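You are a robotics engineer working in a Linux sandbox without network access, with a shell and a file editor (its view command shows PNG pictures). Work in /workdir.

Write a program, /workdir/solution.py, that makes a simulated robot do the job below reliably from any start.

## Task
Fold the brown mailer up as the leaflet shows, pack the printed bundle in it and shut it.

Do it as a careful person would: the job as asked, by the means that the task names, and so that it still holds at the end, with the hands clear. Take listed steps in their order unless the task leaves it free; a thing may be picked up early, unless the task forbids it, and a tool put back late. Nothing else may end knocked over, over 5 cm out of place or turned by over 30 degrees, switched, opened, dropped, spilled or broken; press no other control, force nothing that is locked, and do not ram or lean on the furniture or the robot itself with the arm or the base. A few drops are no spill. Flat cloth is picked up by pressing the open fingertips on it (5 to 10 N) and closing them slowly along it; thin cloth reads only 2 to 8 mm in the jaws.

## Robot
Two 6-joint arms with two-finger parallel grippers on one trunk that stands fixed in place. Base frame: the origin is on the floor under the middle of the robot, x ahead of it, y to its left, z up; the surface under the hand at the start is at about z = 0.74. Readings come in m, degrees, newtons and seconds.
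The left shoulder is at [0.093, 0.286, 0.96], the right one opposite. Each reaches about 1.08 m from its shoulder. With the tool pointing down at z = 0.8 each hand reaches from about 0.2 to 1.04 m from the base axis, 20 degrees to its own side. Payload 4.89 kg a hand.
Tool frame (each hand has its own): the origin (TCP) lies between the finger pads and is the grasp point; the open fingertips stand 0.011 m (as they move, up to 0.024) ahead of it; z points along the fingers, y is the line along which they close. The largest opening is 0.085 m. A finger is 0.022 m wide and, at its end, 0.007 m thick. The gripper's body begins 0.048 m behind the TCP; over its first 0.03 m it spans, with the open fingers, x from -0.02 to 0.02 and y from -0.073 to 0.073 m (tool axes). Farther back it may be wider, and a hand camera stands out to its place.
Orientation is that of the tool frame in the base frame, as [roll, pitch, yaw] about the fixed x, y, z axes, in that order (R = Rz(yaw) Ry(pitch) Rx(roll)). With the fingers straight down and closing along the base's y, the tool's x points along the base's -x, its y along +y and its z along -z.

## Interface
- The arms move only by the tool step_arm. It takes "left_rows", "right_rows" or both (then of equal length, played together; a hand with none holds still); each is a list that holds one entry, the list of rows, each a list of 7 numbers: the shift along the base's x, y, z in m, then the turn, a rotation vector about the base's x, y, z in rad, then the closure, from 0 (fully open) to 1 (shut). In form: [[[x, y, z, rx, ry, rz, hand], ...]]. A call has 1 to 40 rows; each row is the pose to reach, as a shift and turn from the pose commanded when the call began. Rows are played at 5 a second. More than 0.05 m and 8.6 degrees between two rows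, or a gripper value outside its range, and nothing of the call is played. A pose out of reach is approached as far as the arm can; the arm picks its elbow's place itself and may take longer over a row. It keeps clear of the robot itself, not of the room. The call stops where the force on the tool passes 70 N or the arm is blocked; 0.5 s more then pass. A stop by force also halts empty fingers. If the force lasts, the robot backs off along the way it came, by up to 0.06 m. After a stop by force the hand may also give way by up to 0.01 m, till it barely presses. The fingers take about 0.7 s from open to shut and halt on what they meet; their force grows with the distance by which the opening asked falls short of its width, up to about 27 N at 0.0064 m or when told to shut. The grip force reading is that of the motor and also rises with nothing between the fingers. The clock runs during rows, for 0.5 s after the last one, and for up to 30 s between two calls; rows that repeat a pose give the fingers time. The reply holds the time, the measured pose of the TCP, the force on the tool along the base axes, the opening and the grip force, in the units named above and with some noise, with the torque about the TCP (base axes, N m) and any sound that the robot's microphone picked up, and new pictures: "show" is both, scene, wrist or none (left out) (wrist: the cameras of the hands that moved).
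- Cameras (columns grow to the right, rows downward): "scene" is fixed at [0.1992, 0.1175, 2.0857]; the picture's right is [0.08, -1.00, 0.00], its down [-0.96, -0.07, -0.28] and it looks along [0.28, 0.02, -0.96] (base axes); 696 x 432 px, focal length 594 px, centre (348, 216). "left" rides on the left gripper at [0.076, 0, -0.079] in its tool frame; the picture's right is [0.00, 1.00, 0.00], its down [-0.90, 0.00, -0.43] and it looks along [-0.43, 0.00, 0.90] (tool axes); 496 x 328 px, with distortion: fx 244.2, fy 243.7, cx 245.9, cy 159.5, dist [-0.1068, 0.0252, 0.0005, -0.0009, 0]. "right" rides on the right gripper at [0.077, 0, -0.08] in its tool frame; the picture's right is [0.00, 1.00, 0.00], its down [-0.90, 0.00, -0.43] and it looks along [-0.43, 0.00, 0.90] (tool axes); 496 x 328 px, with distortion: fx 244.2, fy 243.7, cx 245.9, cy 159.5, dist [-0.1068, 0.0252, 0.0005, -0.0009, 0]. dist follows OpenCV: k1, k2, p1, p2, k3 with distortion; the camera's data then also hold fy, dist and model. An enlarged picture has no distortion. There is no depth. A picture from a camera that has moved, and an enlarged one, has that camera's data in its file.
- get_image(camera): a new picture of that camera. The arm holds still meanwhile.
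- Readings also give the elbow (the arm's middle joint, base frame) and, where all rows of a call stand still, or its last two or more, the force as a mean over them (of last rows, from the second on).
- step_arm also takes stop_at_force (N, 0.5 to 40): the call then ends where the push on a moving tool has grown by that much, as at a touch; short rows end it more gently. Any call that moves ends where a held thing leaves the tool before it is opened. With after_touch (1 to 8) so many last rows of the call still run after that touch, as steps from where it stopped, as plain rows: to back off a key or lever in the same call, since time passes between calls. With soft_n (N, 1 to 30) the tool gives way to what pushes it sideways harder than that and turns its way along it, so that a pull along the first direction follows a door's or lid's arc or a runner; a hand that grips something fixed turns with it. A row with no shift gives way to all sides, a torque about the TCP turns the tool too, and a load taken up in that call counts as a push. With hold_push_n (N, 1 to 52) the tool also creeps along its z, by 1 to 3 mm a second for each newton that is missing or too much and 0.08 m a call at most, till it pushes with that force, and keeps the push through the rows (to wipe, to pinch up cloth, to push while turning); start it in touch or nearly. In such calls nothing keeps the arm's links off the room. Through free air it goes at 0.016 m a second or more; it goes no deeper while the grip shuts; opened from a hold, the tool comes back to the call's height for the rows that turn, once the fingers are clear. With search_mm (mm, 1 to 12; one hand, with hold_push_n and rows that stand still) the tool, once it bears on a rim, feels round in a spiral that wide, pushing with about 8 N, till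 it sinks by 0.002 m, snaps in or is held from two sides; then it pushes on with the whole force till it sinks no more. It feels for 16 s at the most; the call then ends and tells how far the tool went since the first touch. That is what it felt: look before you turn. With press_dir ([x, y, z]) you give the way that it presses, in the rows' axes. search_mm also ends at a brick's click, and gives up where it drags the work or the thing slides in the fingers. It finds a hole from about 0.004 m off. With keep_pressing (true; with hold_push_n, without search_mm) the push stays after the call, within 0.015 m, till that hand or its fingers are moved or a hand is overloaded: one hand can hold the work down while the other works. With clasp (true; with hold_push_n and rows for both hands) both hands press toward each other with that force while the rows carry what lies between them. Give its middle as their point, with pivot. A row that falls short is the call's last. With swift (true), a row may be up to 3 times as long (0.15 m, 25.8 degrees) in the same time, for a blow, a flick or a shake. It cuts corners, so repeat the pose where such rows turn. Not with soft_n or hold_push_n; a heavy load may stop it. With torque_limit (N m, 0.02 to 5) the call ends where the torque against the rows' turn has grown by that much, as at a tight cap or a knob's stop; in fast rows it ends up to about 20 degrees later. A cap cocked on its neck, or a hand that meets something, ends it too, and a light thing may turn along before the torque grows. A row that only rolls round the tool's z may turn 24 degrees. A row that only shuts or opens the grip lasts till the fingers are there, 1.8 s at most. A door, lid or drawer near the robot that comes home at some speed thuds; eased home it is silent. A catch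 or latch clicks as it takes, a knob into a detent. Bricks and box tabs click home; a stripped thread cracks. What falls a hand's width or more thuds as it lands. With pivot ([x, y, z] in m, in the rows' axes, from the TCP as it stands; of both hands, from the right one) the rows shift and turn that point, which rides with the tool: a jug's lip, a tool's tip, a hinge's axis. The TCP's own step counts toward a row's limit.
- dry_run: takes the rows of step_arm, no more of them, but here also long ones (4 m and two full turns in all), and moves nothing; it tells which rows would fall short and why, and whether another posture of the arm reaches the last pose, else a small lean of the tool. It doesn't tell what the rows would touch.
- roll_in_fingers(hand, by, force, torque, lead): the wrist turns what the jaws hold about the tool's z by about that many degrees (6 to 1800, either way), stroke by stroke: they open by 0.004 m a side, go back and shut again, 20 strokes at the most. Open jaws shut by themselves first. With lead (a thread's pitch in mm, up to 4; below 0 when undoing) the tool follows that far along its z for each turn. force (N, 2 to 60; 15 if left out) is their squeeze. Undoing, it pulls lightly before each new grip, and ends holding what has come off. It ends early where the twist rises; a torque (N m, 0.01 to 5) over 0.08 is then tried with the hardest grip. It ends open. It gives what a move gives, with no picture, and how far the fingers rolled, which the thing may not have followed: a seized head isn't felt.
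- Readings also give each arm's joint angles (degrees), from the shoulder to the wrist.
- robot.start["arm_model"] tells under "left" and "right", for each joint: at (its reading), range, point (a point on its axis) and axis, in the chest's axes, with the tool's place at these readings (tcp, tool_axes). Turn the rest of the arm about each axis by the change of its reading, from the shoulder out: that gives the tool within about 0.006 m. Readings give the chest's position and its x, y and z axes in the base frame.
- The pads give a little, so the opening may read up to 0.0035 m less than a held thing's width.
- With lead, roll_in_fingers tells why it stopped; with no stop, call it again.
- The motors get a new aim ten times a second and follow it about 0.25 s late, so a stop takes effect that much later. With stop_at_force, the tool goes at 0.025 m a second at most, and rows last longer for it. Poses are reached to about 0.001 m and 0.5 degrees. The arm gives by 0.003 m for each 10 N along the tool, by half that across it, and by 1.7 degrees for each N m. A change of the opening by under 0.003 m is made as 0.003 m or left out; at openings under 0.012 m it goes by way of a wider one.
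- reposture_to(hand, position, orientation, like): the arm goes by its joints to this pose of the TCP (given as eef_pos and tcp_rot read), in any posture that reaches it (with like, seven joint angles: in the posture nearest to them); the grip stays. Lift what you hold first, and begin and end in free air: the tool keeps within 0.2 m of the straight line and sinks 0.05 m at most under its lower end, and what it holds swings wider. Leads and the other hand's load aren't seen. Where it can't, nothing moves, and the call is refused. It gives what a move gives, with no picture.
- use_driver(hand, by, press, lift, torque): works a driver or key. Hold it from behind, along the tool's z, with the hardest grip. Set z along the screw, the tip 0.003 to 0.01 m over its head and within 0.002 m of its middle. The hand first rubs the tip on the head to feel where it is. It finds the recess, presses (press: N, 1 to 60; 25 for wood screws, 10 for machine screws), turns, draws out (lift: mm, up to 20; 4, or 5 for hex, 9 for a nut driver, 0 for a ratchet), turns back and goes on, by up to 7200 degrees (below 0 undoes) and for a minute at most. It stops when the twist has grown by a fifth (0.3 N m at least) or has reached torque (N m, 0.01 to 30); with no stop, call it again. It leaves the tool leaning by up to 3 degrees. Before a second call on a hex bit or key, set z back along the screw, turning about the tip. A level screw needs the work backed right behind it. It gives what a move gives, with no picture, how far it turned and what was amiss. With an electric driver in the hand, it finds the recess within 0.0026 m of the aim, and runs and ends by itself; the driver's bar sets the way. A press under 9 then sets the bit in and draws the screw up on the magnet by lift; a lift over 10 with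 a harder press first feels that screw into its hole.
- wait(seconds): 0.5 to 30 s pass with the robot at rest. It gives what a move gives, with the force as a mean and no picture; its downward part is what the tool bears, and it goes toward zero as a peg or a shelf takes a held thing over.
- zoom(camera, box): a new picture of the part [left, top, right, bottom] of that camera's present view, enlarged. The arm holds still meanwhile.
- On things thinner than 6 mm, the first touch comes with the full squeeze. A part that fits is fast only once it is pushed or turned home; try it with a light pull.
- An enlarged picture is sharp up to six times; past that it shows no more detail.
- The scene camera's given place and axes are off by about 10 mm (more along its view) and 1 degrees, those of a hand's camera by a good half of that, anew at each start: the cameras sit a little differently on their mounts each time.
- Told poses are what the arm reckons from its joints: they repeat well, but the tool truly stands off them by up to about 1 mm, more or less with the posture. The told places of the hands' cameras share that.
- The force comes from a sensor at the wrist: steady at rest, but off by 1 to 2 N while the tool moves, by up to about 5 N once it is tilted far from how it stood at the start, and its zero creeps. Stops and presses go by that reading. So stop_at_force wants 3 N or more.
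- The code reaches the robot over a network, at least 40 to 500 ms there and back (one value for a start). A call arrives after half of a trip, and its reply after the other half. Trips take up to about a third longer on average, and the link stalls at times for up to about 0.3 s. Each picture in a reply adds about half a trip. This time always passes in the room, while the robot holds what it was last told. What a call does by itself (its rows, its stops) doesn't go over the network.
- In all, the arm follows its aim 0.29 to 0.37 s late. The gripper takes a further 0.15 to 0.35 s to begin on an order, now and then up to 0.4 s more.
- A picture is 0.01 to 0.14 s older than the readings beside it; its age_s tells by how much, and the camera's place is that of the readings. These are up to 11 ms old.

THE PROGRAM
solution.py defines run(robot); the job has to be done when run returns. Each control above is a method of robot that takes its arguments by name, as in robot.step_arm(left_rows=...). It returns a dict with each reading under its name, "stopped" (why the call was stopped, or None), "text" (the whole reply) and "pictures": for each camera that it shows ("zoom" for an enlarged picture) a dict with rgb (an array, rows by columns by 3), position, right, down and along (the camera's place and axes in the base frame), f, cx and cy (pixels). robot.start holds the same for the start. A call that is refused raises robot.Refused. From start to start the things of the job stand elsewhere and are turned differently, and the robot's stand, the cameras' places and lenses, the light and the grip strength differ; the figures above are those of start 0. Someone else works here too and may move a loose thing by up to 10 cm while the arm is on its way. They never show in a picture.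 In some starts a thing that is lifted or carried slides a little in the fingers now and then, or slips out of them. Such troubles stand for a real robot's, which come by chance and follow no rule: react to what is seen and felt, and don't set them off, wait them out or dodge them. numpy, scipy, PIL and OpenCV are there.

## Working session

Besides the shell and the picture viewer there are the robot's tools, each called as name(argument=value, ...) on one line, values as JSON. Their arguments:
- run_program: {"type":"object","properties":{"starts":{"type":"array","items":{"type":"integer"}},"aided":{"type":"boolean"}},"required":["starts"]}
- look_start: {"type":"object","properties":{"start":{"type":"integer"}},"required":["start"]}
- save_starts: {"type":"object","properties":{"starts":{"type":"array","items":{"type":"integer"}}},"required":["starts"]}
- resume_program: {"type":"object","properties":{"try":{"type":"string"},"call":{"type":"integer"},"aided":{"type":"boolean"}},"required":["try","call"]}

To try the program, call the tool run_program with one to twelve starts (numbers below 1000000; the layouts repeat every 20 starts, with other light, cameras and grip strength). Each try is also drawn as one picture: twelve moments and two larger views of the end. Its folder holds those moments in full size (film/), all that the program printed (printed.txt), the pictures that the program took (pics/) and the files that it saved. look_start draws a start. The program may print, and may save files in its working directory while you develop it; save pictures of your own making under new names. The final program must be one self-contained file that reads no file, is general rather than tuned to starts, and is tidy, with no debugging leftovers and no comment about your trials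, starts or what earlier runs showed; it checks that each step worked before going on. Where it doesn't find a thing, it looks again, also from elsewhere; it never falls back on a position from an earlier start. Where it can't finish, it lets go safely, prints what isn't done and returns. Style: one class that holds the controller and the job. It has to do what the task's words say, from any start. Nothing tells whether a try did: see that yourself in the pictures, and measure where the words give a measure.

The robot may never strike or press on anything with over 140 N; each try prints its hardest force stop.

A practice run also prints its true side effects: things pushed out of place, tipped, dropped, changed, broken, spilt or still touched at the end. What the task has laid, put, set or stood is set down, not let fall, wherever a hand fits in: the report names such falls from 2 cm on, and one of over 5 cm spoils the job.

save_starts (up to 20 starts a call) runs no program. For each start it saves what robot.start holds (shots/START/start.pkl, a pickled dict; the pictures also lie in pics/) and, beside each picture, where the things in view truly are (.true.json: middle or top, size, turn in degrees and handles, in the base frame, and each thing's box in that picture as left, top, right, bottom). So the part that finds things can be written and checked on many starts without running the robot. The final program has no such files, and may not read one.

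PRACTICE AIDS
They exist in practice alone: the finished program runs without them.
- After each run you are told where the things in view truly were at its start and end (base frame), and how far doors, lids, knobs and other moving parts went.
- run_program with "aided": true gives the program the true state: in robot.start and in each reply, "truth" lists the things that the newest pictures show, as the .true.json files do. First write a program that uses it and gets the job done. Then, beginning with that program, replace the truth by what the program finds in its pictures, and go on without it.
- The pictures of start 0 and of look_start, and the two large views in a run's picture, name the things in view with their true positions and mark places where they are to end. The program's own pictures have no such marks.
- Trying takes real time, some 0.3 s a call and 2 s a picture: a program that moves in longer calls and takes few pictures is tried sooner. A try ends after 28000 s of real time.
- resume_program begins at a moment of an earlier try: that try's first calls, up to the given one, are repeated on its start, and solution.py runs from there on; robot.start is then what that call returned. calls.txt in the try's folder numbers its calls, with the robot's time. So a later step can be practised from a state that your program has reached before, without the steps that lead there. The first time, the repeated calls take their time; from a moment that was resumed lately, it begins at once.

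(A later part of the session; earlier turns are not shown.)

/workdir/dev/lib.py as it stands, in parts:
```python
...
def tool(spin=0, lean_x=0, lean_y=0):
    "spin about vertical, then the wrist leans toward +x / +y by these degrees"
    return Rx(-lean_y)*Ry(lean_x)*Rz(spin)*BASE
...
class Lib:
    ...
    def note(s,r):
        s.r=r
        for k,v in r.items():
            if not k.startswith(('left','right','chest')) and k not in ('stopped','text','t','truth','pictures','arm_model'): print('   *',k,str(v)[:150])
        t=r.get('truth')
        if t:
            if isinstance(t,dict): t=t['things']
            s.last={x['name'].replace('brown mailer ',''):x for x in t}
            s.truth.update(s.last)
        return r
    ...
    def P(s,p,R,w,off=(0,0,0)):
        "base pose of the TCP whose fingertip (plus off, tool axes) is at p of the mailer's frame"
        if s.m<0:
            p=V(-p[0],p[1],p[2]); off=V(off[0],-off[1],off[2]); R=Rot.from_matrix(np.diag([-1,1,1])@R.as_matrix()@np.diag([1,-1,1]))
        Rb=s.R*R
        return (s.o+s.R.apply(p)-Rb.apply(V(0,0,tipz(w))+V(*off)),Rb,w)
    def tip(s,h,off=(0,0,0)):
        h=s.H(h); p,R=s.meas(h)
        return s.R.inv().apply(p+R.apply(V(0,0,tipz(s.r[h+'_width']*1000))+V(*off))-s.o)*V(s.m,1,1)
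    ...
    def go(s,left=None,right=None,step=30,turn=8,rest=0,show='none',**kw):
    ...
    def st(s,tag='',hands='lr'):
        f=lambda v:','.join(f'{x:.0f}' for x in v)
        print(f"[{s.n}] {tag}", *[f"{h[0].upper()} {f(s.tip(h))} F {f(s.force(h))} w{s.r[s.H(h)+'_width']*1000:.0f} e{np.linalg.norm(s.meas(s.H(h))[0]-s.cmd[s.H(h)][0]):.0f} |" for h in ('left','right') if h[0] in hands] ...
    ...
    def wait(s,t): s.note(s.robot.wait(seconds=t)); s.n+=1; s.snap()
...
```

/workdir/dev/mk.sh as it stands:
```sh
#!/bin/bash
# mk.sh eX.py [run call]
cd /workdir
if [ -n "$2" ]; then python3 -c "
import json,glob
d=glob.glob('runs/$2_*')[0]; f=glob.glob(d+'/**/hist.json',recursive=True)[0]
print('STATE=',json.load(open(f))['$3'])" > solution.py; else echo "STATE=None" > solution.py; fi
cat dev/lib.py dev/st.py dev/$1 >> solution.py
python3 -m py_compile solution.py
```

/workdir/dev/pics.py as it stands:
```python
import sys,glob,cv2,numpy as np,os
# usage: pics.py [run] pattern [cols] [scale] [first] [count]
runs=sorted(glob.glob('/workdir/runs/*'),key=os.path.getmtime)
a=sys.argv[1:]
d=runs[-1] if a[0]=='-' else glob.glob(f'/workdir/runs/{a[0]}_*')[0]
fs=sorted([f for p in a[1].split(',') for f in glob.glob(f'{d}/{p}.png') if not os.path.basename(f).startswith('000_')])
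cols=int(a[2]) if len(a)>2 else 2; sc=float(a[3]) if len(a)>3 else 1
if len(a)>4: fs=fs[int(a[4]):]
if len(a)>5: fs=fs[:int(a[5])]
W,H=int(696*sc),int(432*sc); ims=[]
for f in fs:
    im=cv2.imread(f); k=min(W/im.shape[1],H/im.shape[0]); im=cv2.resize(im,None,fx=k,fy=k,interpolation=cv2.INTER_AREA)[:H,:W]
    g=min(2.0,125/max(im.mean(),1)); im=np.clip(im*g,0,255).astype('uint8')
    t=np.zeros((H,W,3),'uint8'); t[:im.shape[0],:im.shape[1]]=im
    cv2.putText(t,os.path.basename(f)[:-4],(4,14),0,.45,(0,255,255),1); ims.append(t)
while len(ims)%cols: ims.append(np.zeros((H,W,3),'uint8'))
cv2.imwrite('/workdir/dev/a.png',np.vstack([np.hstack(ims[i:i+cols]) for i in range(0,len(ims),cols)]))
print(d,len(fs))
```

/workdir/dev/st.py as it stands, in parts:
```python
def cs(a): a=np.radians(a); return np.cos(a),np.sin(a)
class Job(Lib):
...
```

resume_program(try="024_start4", call=55, aided=true)

```text
start 4: the program ran to its end; ended at 227 s after 33 calls; force stops 1, the hardest at 70 N; side effects: pk box is still touched; pk box right roll is still touched; pk box right inner is still touched; picture: runs/025_start4/film.png
truly, at the start (base frame, m): brown mailer middle [0.452, 0.171, 0.741], turned -97.0 degrees; printed bundle middle [0.529, -0.143, 0.766], turned -156.0 degrees; brown mailer inside top [0.456, 0.17, 0.743], turned -97.0 degrees; bundle board middle [0.529, -0.143, 0.743], turned 114.0 degrees; brown mailer right lid wing middle [0.589, 0.017, 0.741], turned to 0.0 degrees (shut 90.0, open 0.0); brown mailer right back ear middle [0.51, 0.016, 0.741], turned to 0.0 degrees (shut 90.0, open 0.0); brown mailer right inner wall middle [0.425, -0.04, 0.741], turned to 0.0 degrees (shut 90.0, open 0.0); brown mailer right wall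 top middle [0.429, -0.012, 0.741], turned to 0.0 degrees (shut 90.0, open 0.0); brown mailer right outer wall middle [0.433, 0.018, 0.741], turned to -0.0 degrees (shut 90.0, open 0.0); brown mailer left back ear middle [0.547, 0.306, 0.741], turned to 0.0 degrees (shut 90.0, open 0.0); brown mailer left lid wing middle [0.623, 0.285, 0.741], turned to 0.0 degrees (shut 90.0, open 0.0); brown mailer left outer wall middle [0.472, 0.324, 0.741], turned to -0.0 degrees (shut 90.0, open 0.0); brown mailer left wall top middle [0.476, 0.353, 0.741], turned to 0.0 degrees (shut 90.0, open 0.0); brown mailer left inner wall middle [0.479, 0.382, 0.741], turned to 0.0 degrees (shut 90.0, open 0.0); brown mailer right front ear middle [0.358, 0.036, 0.741], turned to -0.0 degrees (shut 90.0, open 0.0); mailer leaflet middle [0.826, 0.299, 0.873], turned -84.0 degrees
truly, at the end (base frame, m): brown mailer middle [0.4, 0.217, 0.742], turned -90.0 degrees; printed bundle middle [0.529, -0.143, 0.766], turned -156.0 degrees; brown mailer inside top [0.404, 0.217, 0.743], turned -90.0 degrees; brown mailer right wall top middle [0.4, 0.095, 0.795], turned to 74.8 degrees (shut 90.0, open 0.0); brown mailer right inner wall middle [0.4, 0.106, 0.772], turned to 86.0 degrees (shut 90.0, open 0.0); brown mailer right outer wall middle [0.4, 0.091, 0.768], turned to 91.2 degrees (shut 90.0, open 0.0); brown mailer right back ear middle [0.433, 0.096, 0.77], turned to 95.4 degrees (shut 90.0, open 0.0); brown mailer right front ear middle [0.367, 0.096, 0.77], turned to 95.4 degrees (shut 90.0, open 0.0); brown mailer front wall middle [0.345, 0.218, 0.768], turned to 81.8 degrees (shut 90.0, open 0.0); brown mailer back wall middle [0.456, 0.217, 0.768], turned to 81.4 degrees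 (shut 90.0, open 0.0); brown mailer right lid wing middle [0.467, 0.082, 0.844], turned to -0.3 degrees (shut 90.0, open 0.0); brown mailer lid middle [0.467, 0.217, 0.843], turned to 0.1 degrees (shut 90.0, open 0.0); brown mailer left outer wall middle [0.401, 0.371, 0.742], turned to 0.0 degrees (shut 90.0, open 0.0); brown mailer left back ear middle [0.456, 0.364, 0.766], turned to -0.6 degrees (shut 90.0, open 0.0); brown mailer left front ear middle [0.342, 0.364, 0.766], turned to -9.5 degrees (shut 90.0, open 0.0); brown mailer left lid wing middle [0.468, 0.352, 0.844], turned to 0.2 degrees (shut 90.0, open 0.0)
truly, parts that move: brown mailer right lid wing turns from 90 (shut) to 0 (open) degrees: 0 at the start, -0.3 to 0 on the way, -0.3 at the end; brown mailer right back ear turns from 90 (shut) to 0 (open) degrees: 0 at the start, -12.3 to 151 on the way, 95.4 at the end; brown mailer right inner wall turns from 90 (shut) to 0 (open) degrees: 0 at the start, -3.1 to 110.4 on the way, 86 at the end; brown mailer right wall top turns from 90 (shut) to 0 (open) degrees: 0 at the start, -1.4 to 76.3 on the way, 74.8 at the end; brown mailer right outer wall turns from 90 (shut) to 0 (open) degrees: -0 at the start, -0 to 92.3 on the way, 91.2 at the end; brown mailer left back ear turns from 90 (shut) to 0 (open) degrees: 0 at the start, -0.6 to 0 on the way, -0.6 at the end; brown mailer left lid wing turns from 90 (shut) to 0 (open) degrees: 0 at the start, 0 to 0.2 on the way, 0.2 at the end; brown mailer left outer wall turns from 90 (shut) to 0 (open) degrees: -0 at the start, -0 to 2.5 on the way, 0 at the end
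E=78 RBE=90 ROW=15 RWT=12 RIW=12
[68] 14 R 208,-1,12 F 2,1,1 w60 e1 | box -1,0,1 y-90 t0 FW=82 BW=79 TF=0 LFE=-10 RFE=78 RBE=90 ROW=14 RWT=9 RIW=9
[69] 25 R 200,-1,24 F 4,1,0 w60 e1 | box -1,0,1 y-90 t0 FW=82 BW=79 TF=0 LFE=-10 RFE=78 RBE=90 ROW=22 RWT=9 RIW=8
[70] 45 R 185,-0,44 F 7,-1,4 w60 e2 | box -1,0,1 y-90 t0 FW=82 BW=79 TF=0 LFE=-10 RFE=78 RBE=90 ROW=47 RWT=-1 RIW=-3
[71] 70 R 159,-0,60 F 3,1,2 w60 e1 | box -1,0,1 y-90 t0 FW=82 BW=79 TF=0 LFE=-10 RFE=86 RBE=90 ROW=70 RWT=4 RIW=2
[72] off box -1,0,1 y-90 t0 FW=82 BW=79 TF=0 LFE=-10 RFE=86 RBE=90 ROW=33 RWT=1 RIW=1
[74] 80 R 148,-1,83 F 2,0,-1 w0 e1 | box -1,0,1 y-90 t0 FW=82 BW=79 TF=0 LFE=-10 RFE=87 RBE=90 ROW=79 RWT=5 RIW=3
[75] 20 R 134,-0,90 F 2,1,0 w20 e0 | box -1,0,1 y-90 t0 FW=82 BW=79 TF=0 LFE=-10 RFE=94 RBE=93 ROW=91 RWT=11 RIW=9
[76] 45 R 127,-0,86 F 2,-1,1 w35 e1 | box -1,0,1 y-90 t0 FW=82 BW=79 TF=0 LFE=-10 RFE=106 RBE=101 ROW=92 RWT=24 RIW=13
[77] 70 R 122,0,74 F 1,-0,2 w50 e1 | box -1,0,1 y-90 t0 FW=82 BW=79 TF=0 LFE=-10 RFE=107 RBE=102 ROW=92 RWT=47 RIW=14
[78] 95 R 112,0,58 F 1,1,3 w50 e1 | box -1,0,1 y-90 t0 FW=82 BW=79 TF=0 LFE=-10 RFE=106 RBE=102 ROW=92 RWT=73 RIW=14
[79] 115 R 110,0,46 F 1,1,4 w42 e1 | box -1,0,1 y-90 t0 FW=82 BW=80 TF=0 LFE=-10 RFE=100 RBE=101 ROW=92 RWT=76 RIW=33
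[80] 130 R 110,-0,37 F -0,-0,4 w35 e1 | box -1,0,1 y-90 t0 FW=82 BW=80 TF=0 LFE=-10 RFE=101 RBE=100 ROW=92 RWT=74 RIW=52
[81] 145 R 114,0,29 F -1,-1,2 w30 e1 | box -1,0,1 y-90 t0 FW=82 BW=80 TF=0 LFE=-10 RFE=94 RBE=94 ROW=90 RWT=74 RIW=70
[82] 160 R 118,0,23 F 0,0,3 w21 e1 | box -1,0,1 y-90 t0 FW=82 BW=80 TF=0 LFE=-10 RFE=91 RBE=90 ROW=89 RWT=73 RIW=88
[83] 172 R 120,0,18 F -2,0,1 w16 e1 | box -1,0,1 y-90 t0 FW=82 BW=80 TF=0 LFE=-10 RFE=89 RBE=89 ROW=89 RWT=71 RIW=99
[84] pinch R 123,0,15 F 1,-2,4 w9 e2 | box -0,0,1 y-90 t0 FW=82 BW=81 TF=0 LFE=-10 RFE=90 RBE=90 ROW=90 RWT=70 RIW=110
[85] open R 123,-1,14 F -1,-1,0 w22 e1 | box -0,0,1 y-90 t0 FW=82 BW=81 TF=0 LFE=-10 RFE=89 RBE=89 ROW=89 RWT=66 RIW=105
   * stops so far 1, the hardest at 70 N
   * stopped in row 3 (left hand) the force on the tool passed its limit at 70 N (the readings are from after the stop); the commanded pose is now the measured one
  stopped: stopped in row 3 (left hand): the force on the tool passed its limit at 70 N (the readings are from after the stop); the commanded pose is now the measured one
[86] end box -0,-1,1 y-90 t0 FW=82 BW=81 TF=0 RFE=98 RBE=98 ROW=92 RWT=72 RIW=76
   * 7.18 times; it has an f, cx and cy of its own
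```

```bash
cd /workdir; head -14 runs/025_start4/printed.txt | cut -c1-170 | sed 's/FW=82 BW=79 TF=0 LFE=-10//'; python3 dev/pics.py 025 'pics/*,film/1[01]*' 2 1
```

```text
frame [400.6 216.8 740. ] -90.19
[59] edge 53.7 z 0.6 R 251,1,1 F 14,-2,1 w60 e4 | box -0,0,1 y-90 t0 FW=82 BW=79 LFE=-10 RFE=78 RBE=90
[61] A up L -10,-0,3 F -3,1,30 w0 e10 | R 251,0,4 F 8,-0,1 w60 e2 | box -0,0,1 y-90 t0 FW=82 BW=79 LFE=-10 RFE=78 RBE=90 ROW=2 RWT=1 RIW=1
[62] both R 248,-1,2 F 10,-0,-0 w60 e3 | box -0,0,1 y-90 t0 FW=82 BW=79 LFE=-10 RFE=78 RBE=90 ROW=2 RWT=2 RIW=2
[63] 14 R 246,-0,6 F 12,-2,2 w60 e3 | box -1,0,1 y-90 t0  RFE=78 RBE=90 RWT=7 RIW=7
[64] 22 R 243,-0,12 F 13,-2,3 w60 e3 | box -1,0,1 y-90 t0  RFE=78 RBE=90 RWT=10 RIW=11
[65] 32 R 234,-0,17 F 5,1,0 w60 e2 | box -1,0,1 y-90 t0  RFE=78 RBE=90 ROW=5 RWT=13 RIW=13
[66] 45 R 222,-0,21 F 4,1,0 w60 e1 | box -1,0,1 y-90 t0  RFE=78 RBE=90 ROW=13 RWT=13 RIW=12
[67] 52 R 209,-0,19 F 3,0,1 w60 e1 | box -1,0,1 y-90 t0  RFE=78 RBE=90 ROW=15 RWT=12 RIW=12
[68] 14 R 208,-1,12 F 2,1,1 w60 e1 | box -1,0,1 y-90 t0  RFE=78 RBE=90 ROW=14 RWT=9 RIW=9
[69] 25 R 200,-1,24 F 4,1,0 w60 e1 | box -1,0,1 y-90 t0  RFE=78 RBE=90 ROW=22 RWT=9 RIW=8
[70] 45 R 185,-0,44 F 7,-1,4 w60 e2 | box -1,0,1 y-90 t0  RFE=78 RBE=90 ROW=47 RWT=-1 RIW=-3
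[71] 70 R 159,-0,60 F 3,1,2 w60 e1 | box -1,0,1 y-90 t0  RFE=86 RBE=90 ROW=70 RWT=4 RIW=2
[72] off box -1,0,1 y-90 t0  RFE=86 RBE=90 ROW=33 RWT=1 RIW=1
/workdir/runs/025_start4 5
```

View /workdir/dev/a.png

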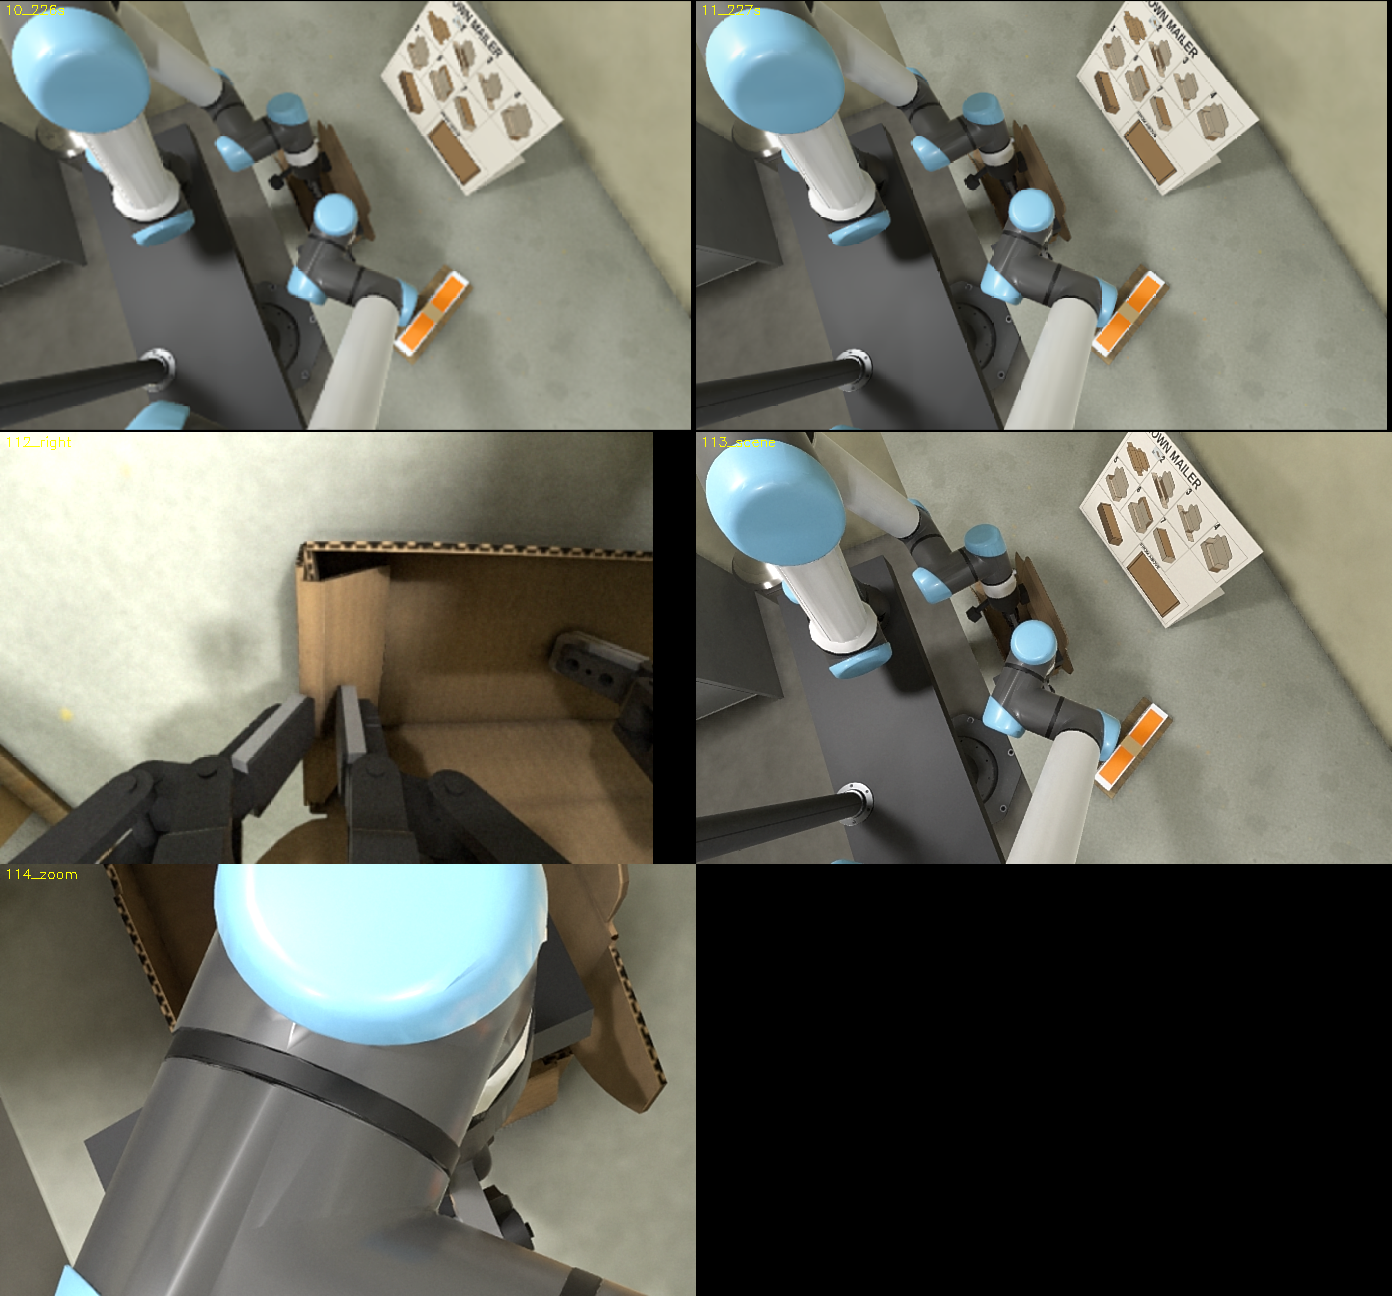

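```bash
cd /workdir; sed -i "s/k.startswith(('left','right','chest'))/k.startswith(('left','right','chest','stop')) and 'times' not in k+str(v)/" dev/lib.py; cat > dev/e2.py <<'E'
def run(robot):
    s=Job(robot)
    for z in (11,8,4,0):
        s.go(right=s.P((123.9,0,z),tool(),0),rest=1); s.st(f'z{z}','r')
    s.go(right=s.P((123.9,0,s.tip('right')[2]),tool(),0),rest=1); s.st('relax','r')
    z=s.tip('right')[2]
    s.go(right=s.P((123.9,0,z),tool(),20),rest=3); s.st('open','r')
    s.go(right=s.P((110,0,z+6),tool(),50),rest=3); s.st('open','r')
E
dev/mk.sh e2.py 025 84
```

```text
(no output)
```

resume_program(try="025_start4", call=84, aided=true)

```text
start 4: the program ran to its end; ended at 233 s after 7 calls; force stops 0; side effects: pk box is still touched; pk box right inner is still touched; picture: runs/026_start4/film.png
truly, at the start (base frame, m): brown mailer middle [0.452, 0.171, 0.741], turned -97.0 degrees; printed bundle middle [0.529, -0.143, 0.766], turned -156.0 degrees; brown mailer inside top [0.456, 0.17, 0.743], turned -97.0 degrees; bundle board middle [0.529, -0.143, 0.743], turned 114.0 degrees; brown mailer right lid wing middle [0.589, 0.017, 0.741], turned to 0.0 degrees (shut 90.0, open 0.0); brown mailer right back ear middle [0.51, 0.016, 0.741], turned to 0.0 degrees (shut 90.0, open 0.0); brown mailer right inner wall middle [0.425, -0.04, 0.741], turned to 0.0 degrees (shut 90.0, open 0.0); brown mailer right wall top middle [0.429, -0.012, 0.741], turned to 0.0 degrees (shut 90.0, open 0.0); brown mailer right outer wall middle [0.433, 0.018, 0.741], turned to -0.0 degrees (shut 90.0, open 0.0); brown mailer left back ear middle [0.547, 0.306, 0.741], turned to 0.0 degrees (shut 90.0, open 0.0); brown mailer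 left lid wing middle [0.623, 0.285, 0.741], turned to 0.0 degrees (shut 90.0, open 0.0); brown mailer left outer wall middle [0.472, 0.324, 0.741], turned to -0.0 degrees (shut 90.0, open 0.0); brown mailer left wall top middle [0.476, 0.353, 0.741], turned to 0.0 degrees (shut 90.0, open 0.0); brown mailer left inner wall middle [0.479, 0.382, 0.741], turned to 0.0 degrees (shut 90.0, open 0.0); brown mailer right front ear middle [0.358, 0.036, 0.741], turned to -0.0 degrees (shut 90.0, open 0.0); mailer leaflet middle [0.826, 0.299, 0.873], turned -84.0 degrees
truly, at the end (base frame, m): brown mailer middle [0.401, 0.217, 0.741], turned -90.0 degrees; printed bundle middle [0.529, -0.143, 0.766], turned -156.0 degrees; brown mailer inside top [0.405, 0.217, 0.743], turned -90.0 degrees; brown mailer right inner wall middle [0.4, 0.11, 0.782], turned to 82.8 degrees (shut 90.0, open 0.0); brown mailer right outer wall middle [0.4, 0.088, 0.768], turned to 84.9 degrees (shut 90.0, open 0.0); brown mailer right wall top middle [0.4, 0.088, 0.797], turned to 52.2 degrees (shut 90.0, open 0.0); brown mailer right back ear middle [0.433, 0.093, 0.77], turned to 88.3 degrees (shut 90.0, open 0.0); brown mailer right front ear middle [0.367, 0.093, 0.77], turned to 88.5 degrees (shut 90.0, open 0.0); brown mailer front wall middle [0.345, 0.218, 0.768], turned to 81.8 degrees (shut 90.0, open 0.0); brown mailer back wall middle [0.456, 0.217, 0.768], turned to 81.4 degrees (shut 90.0, open 0.0); brown mailer right lid wing middle [0.467, 0.082, 0.844], turned to -0.3 degrees (shut 90.0, open 0.0); brown mailer lid middle [0.468, 0.217, 0.843], turned to 0.1 degrees (shut 90.0, open 0.0); brown mailer left outer wall middle [0.401, 0.371, 0.742], turned to 0.1 degrees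 (shut 90.0, open 0.0); brown mailer left back ear middle [0.457, 0.363, 0.766], turned to -0.6 degrees (shut 90.0, open 0.0); brown mailer left front ear middle [0.343, 0.364, 0.766], turned to -9.5 degrees (shut 90.0, open 0.0); brown mailer left lid wing middle [0.468, 0.352, 0.844], turned to 0.2 degrees (shut 90.0, open 0.0)
truly, parts that move: brown mailer right lid wing turns from 90 (shut) to 0 (open) degrees: 0 at the start, -0.3 to 0 on the way, -0.3 at the end; brown mailer right back ear turns from 90 (shut) to 0 (open) degrees: 0 at the start, 0 to 101.5 on the way, 88.3 at the end; brown mailer right inner wall turns from 90 (shut) to 0 (open) degrees: 0 at the start, -3.1 to 110.5 on the way, 82.8 at the end; brown mailer right wall top turns from 90 (shut) to 0 (open) degrees: 0 at the start, -1.4 to 76.3 on the way, 52.2 at the end; brown mailer right outer wall turns from 90 (shut) to 0 (open) degrees: -0 at the start, -0 to 92.3 on the way, 84.9 at the end; brown mailer left back ear turns from 90 (shut) to 0 (open) degrees: 0 at the start, -0.6 to 0 on the way, -0.6 at the end; brown mailer left lid wing turns from 90 (shut) to 0 (open) degrees: 0 at the start, 0 to 0.2 on the way, 0.2 at the end; brown mailer left outer wall turns from 90 (shut) to 0 (open) degrees: -0 at the start, -0 to 0.1 on the way, 0.1 at the end
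[85] z11 R 124,0,15 F 1,-2,12 w9 e4 | box -0,0,1 y-90 t0 FW=82 BW=81 TF=0 LBE=-1 RFE=90 RBE=90 ROW=90 RWT=70 RIW=110
[86] z8 R 123,0,15 F 2,-3,20 w9 e7 | box -0,0,1 y-90 t0 FW=82 BW=81 TF=0 LBE=-1 RFE=90 RBE=90 ROW=90 RWT=70 RIW=110
[87] z4 R 123,0,15 F 5,-5,30 w9 e11 | box -0,0,1 y-90 t0 FW=82 BW=81 TF=0 LBE=-1 RFE=90 RBE=90 ROW=90 RWT=70 RIW=110
[88] z0 R 124,0,15 F 7,-7,39 w9 e15 | box -0,0,1 y-90 t0 FW=82 BW=81 TF=0 LBE=-1 RFE=90 RBE=90 ROW=90 RWT=70 RIW=110
[89] relax R 124,0,15 F -1,0,3 w9 e0 | box -0,0,1 y-90 t0 FW=82 BW=82 TF=0 LBE=-1 RFE=90 RBE=90 ROW=90 RWT=70 RIW=110
[90] open R 123,-0,16 F -1,-1,0 w20 e1 | box -0,0,1 y-90 t0 FW=82 BW=82 TF=0 LBE=-1 RFE=89 RBE=89 ROW=89 RWT=68 RIW=104
[91] open R 109,0,21 F -1,-1,0 w50 e1 | box -0,0,1 y-90 t0 FW=82 BW=81 TF=0 LBE=-1 RFE=88 RBE=88 ROW=85 RWT=52 RIW=83
```

```bash
cd /workdir; cat > dev/e2.py <<'E'
def run(robot):
    s=Job(robot)
    def at(x,z,w): return s.P((x+w/2,0,z),tool(),w)
    s.go(right=[at(105,58.5,50),at(119,58,50)],step=8); s.st('over','r')
    for z in (55,52,48):
        s.go(right=at(119,z,50),rest=1); s.st(f'z{z}','r')
    s.wait(15); s.st('dwell','r')
    s.go(right=[at(119,56,50),at(108,54,50),at(90,48,45)],step=6); s.st('out','r')
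    def roll(p,sl,w=None):
        c,n=cs(p); x=120.5-sl*n+1.5*c; z=54.6+sl*c+1.5*n
        w=128.9-x if w is None else w
        return s.P((x+w/2,0,z),tool(),w)
    for k in ((130,35),(150,38),(165,42),(175,44)): s.go(right=roll(*k),step=8,rest=1); s.st(str(k[0]),'r')
    s.go(right=s.P((123.9,0,9),tool(),0),rest=3); s.st('pinch','r')
    s.go(right=s.P((123.9,0,9),tool(),22),rest=3); s.st('open','r')
E
dev/mk.sh e2.py 025 78
```

```text
(no output)
```

resume_program(try="025_start4", call=78, aided=true)

```text
start 4: the program ran to its end; ended at 249 s after 12 calls; force stops 0; side effects: pk box is still touched; picture: runs/027_start4/film.png
truly, at the start (base frame, m): brown mailer middle [0.452, 0.171, 0.741], turned -97.0 degrees; printed bundle middle [0.529, -0.143, 0.766], turned -156.0 degrees; brown mailer inside top [0.456, 0.17, 0.743], turned -97.0 degrees; bundle board middle [0.529, -0.143, 0.743], turned 114.0 degrees; brown mailer right lid wing middle [0.589, 0.017, 0.741], turned to 0.0 degrees (shut 90.0, open 0.0); brown mailer right back ear middle [0.51, 0.016, 0.741], turned to 0.0 degrees (shut 90.0, open 0.0); brown mailer right inner wall middle [0.425, -0.04, 0.741], turned to 0.0 degrees (shut 90.0, open 0.0); brown mailer right wall top middle [0.429, -0.012, 0.741], turned to 0.0 degrees (shut 90.0, open 0.0); brown mailer right outer wall middle [0.433, 0.018, 0.741], turned to -0.0 degrees (shut 90.0, open 0.0); brown mailer left back ear middle [0.547, 0.306, 0.741], turned to 0.0 degrees (shut 90.0, open 0.0); brown mailer left lid wing middle [0.623, 0.285, 0.741], turned to 0.0 degrees (shut 90.0, open 0.0); brown mailer left outer wall middle [0.472, 0.324, 0.741], turned to -0.0 degrees (shut 90.0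, open 0.0); brown mailer left wall top middle [0.476, 0.353, 0.741], turned to 0.0 degrees (shut 90.0, open 0.0); brown mailer left inner wall middle [0.479, 0.382, 0.741], turned to 0.0 degrees (shut 90.0, open 0.0); brown mailer right front ear middle [0.358, 0.036, 0.741], turned to -0.0 degrees (shut 90.0, open 0.0); mailer leaflet middle [0.826, 0.299, 0.873], turned -84.0 degrees
truly, at the end (base frame, m): brown mailer middle [0.401, 0.218, 0.741], turned -90.0 degrees; printed bundle middle [0.529, -0.143, 0.766], turned -156.0 degrees; brown mailer inside top [0.405, 0.217, 0.743], turned -90.0 degrees; brown mailer right inner wall middle [0.401, 0.097, 0.771], turned to 105.5 degrees (shut 90.0, open 0.0); brown mailer right outer wall middle [0.401, 0.09, 0.768], turned to 89.7 degrees (shut 90.0, open 0.0); brown mailer right wall top middle [0.401, 0.093, 0.796], turned to 73.4 degrees (shut 90.0, open 0.0); brown mailer right front ear middle [0.37, 0.093, 0.768], turned to 89.4 degrees (shut 90.0, open 0.0); brown mailer right back ear middle [0.433, 0.093, 0.769], turned to 89.4 degrees (shut 90.0, open 0.0); brown mailer front wall middle [0.348, 0.218, 0.768], turned to 86.1 degrees (shut 90.0, open 0.0); brown mailer back wall middle [0.456, 0.217, 0.768], turned to 83.5 degrees (shut 90.0, open 0.0); brown mailer right lid wing middle [0.464, 0.082, 0.845], turned to -0.3 degrees (shut 90.0, open 0.0); brown mailer lid middle [0.464, 0.217, 0.844], turned to 0.1 degrees (shut 90.0, open 0.0); brown mailer left outer wall middle [0.402, 0.372, 0.742], turned to 0.0 degrees (shut 90.0, open 0.0); brown mailer left back ear middle [0.456, 0.364, 0.766], turned to -0.6 degrees (shut 90.0, open 0.0); brown mailer left lid wing middle [0.465, 0.352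, 0.845], turned to 0.2 degrees (shut 90.0, open 0.0); brown mailer tuck flap middle [0.472, 0.217, 0.916], turned to 0.5 degrees (shut 90.0, open 0.0)
truly, parts that move: brown mailer right lid wing turns from 90 (shut) to 0 (open) degrees: 0 at the start, -0.3 to 0 on the way, -0.3 at the end; brown mailer right back ear turns from 90 (shut) to 0 (open) degrees: 0 at the start, 0 to 101.5 on the way, 89.4 at the end; brown mailer right inner wall turns from 90 (shut) to 0 (open) degrees: 0 at the start, -3.1 to 109.1 on the way, 105.5 at the end; brown mailer right wall top turns from 90 (shut) to 0 (open) degrees: 0 at the start, -1.4 to 90.5 on the way, 73.4 at the end; brown mailer right outer wall turns from 90 (shut) to 0 (open) degrees: -0 at the start, -0 to 92.3 on the way, 89.7 at the end; brown mailer left back ear turns from 90 (shut) to 0 (open) degrees: 0 at the start, -0.6 to 0 on the way, -0.6 at the end; brown mailer left lid wing turns from 90 (shut) to 0 (open) degrees: 0 at the start, 0 to 0.2 on the way, 0.2 at the end; brown mailer left outer wall turns from 90 (shut) to 0 (open) degrees: -0 at the start, -0 to 0.1 on the way, 0 at the end
[79] over R 143,0,59 F -1,0,4 w50 e1 | box -1,0,1 y-90 t0 FW=82 BW=80 TF=0 LBE=-1 RFE=97 RBE=84 ROW=70 RWT=89 RIW=12
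[80] z55 R 143,0,59 F 0,-1,8 w50 e4 | box -1,0,1 y-90 t0 FW=82 BW=80 TF=0 LBE=-1 RFE=97 RBE=85 ROW=70 RWT=89 RIW=12
[81] z52 R 141,0,57 F -2,-2,13 w51 e6 | box -1,0,1 y-90 t0 FW=82 BW=80 TF=0 LBE=-1 RFE=97 RBE=84 ROW=70 RWT=87 RIW=16
[82] z48 R 141,0,56 F -4,-4,17 w51 e8 | box -1,0,1 y-90 t0 FW=82 BW=80 TF=0 LBE=-1 RFE=97 RBE=84 ROW=70 RWT=80 RIW=27
[83] dwell R 141,1,55 F -4,-3,15 w51 e7 | box -0,0,1 y-90 t0 FW=82 BW=82 TF=0 LBE=-1 RFE=96 RBE=85 ROW=69 RWT=79 RIW=31
[84] out R 111,-0,48 F 1,-0,1 w45 e1 | box -0,0,1 y-90 t0 FW=86 BW=83 TF=0 LBE=-1 RFE=97 RBE=90 ROW=90 RWT=82 RIW=24
[85] 130 R 110,1,35 F 2,-0,4 w37 e2 | box -0,0,1 y-90 t0 FW=86 BW=83 TF=0 LBE=-1 RFE=95 RBE=90 ROW=89 RWT=88 RIW=39
[86] 150 R 114,1,23 F 0,-1,3 w28 e1 | box -0,0,1 y-90 t0 FW=86 BW=84 TF=0 LBE=-1 RFE=93 RBE=90 ROW=90 RWT=90 RIW=58
  stopped: stopped in row 3 (right hand): the held thing left the tool; the commanded pose is now the measured one
[87] 165 R 118,1,14 F 0,-1,0 w22 e0 | box -0,0,2 y-90 t0 FW=86 BW=84 TF=0 LBE=-1 RFE=89 RBE=89 ROW=89 RWT=88 RIW=75
[88] 175 R 122,1,14 F 3,1,10 w13 e3 | box -0,0,1 y-90 t0 FW=86 BW=84 TF=0 LBE=-1 RFE=89 RBE=89 ROW=90 RWT=71 RIW=104
[89] pinch R 124,0,14 F 2,-0,13 w9 e5 | box -1,0,1 y-90 t0 FW=86 BW=84 TF=0 LBE=-1 RFE=90 RBE=90 ROW=90 RWT=71 RIW=109
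[90] open R 123,0,9 F -0,-0,1 w22 e1 | box -1,0,1 y-90 t0 FW=86 BW=84 TF=0 LBE=-1 RFE=89 RBE=89 ROW=90 RWT=73 RIW=106
```

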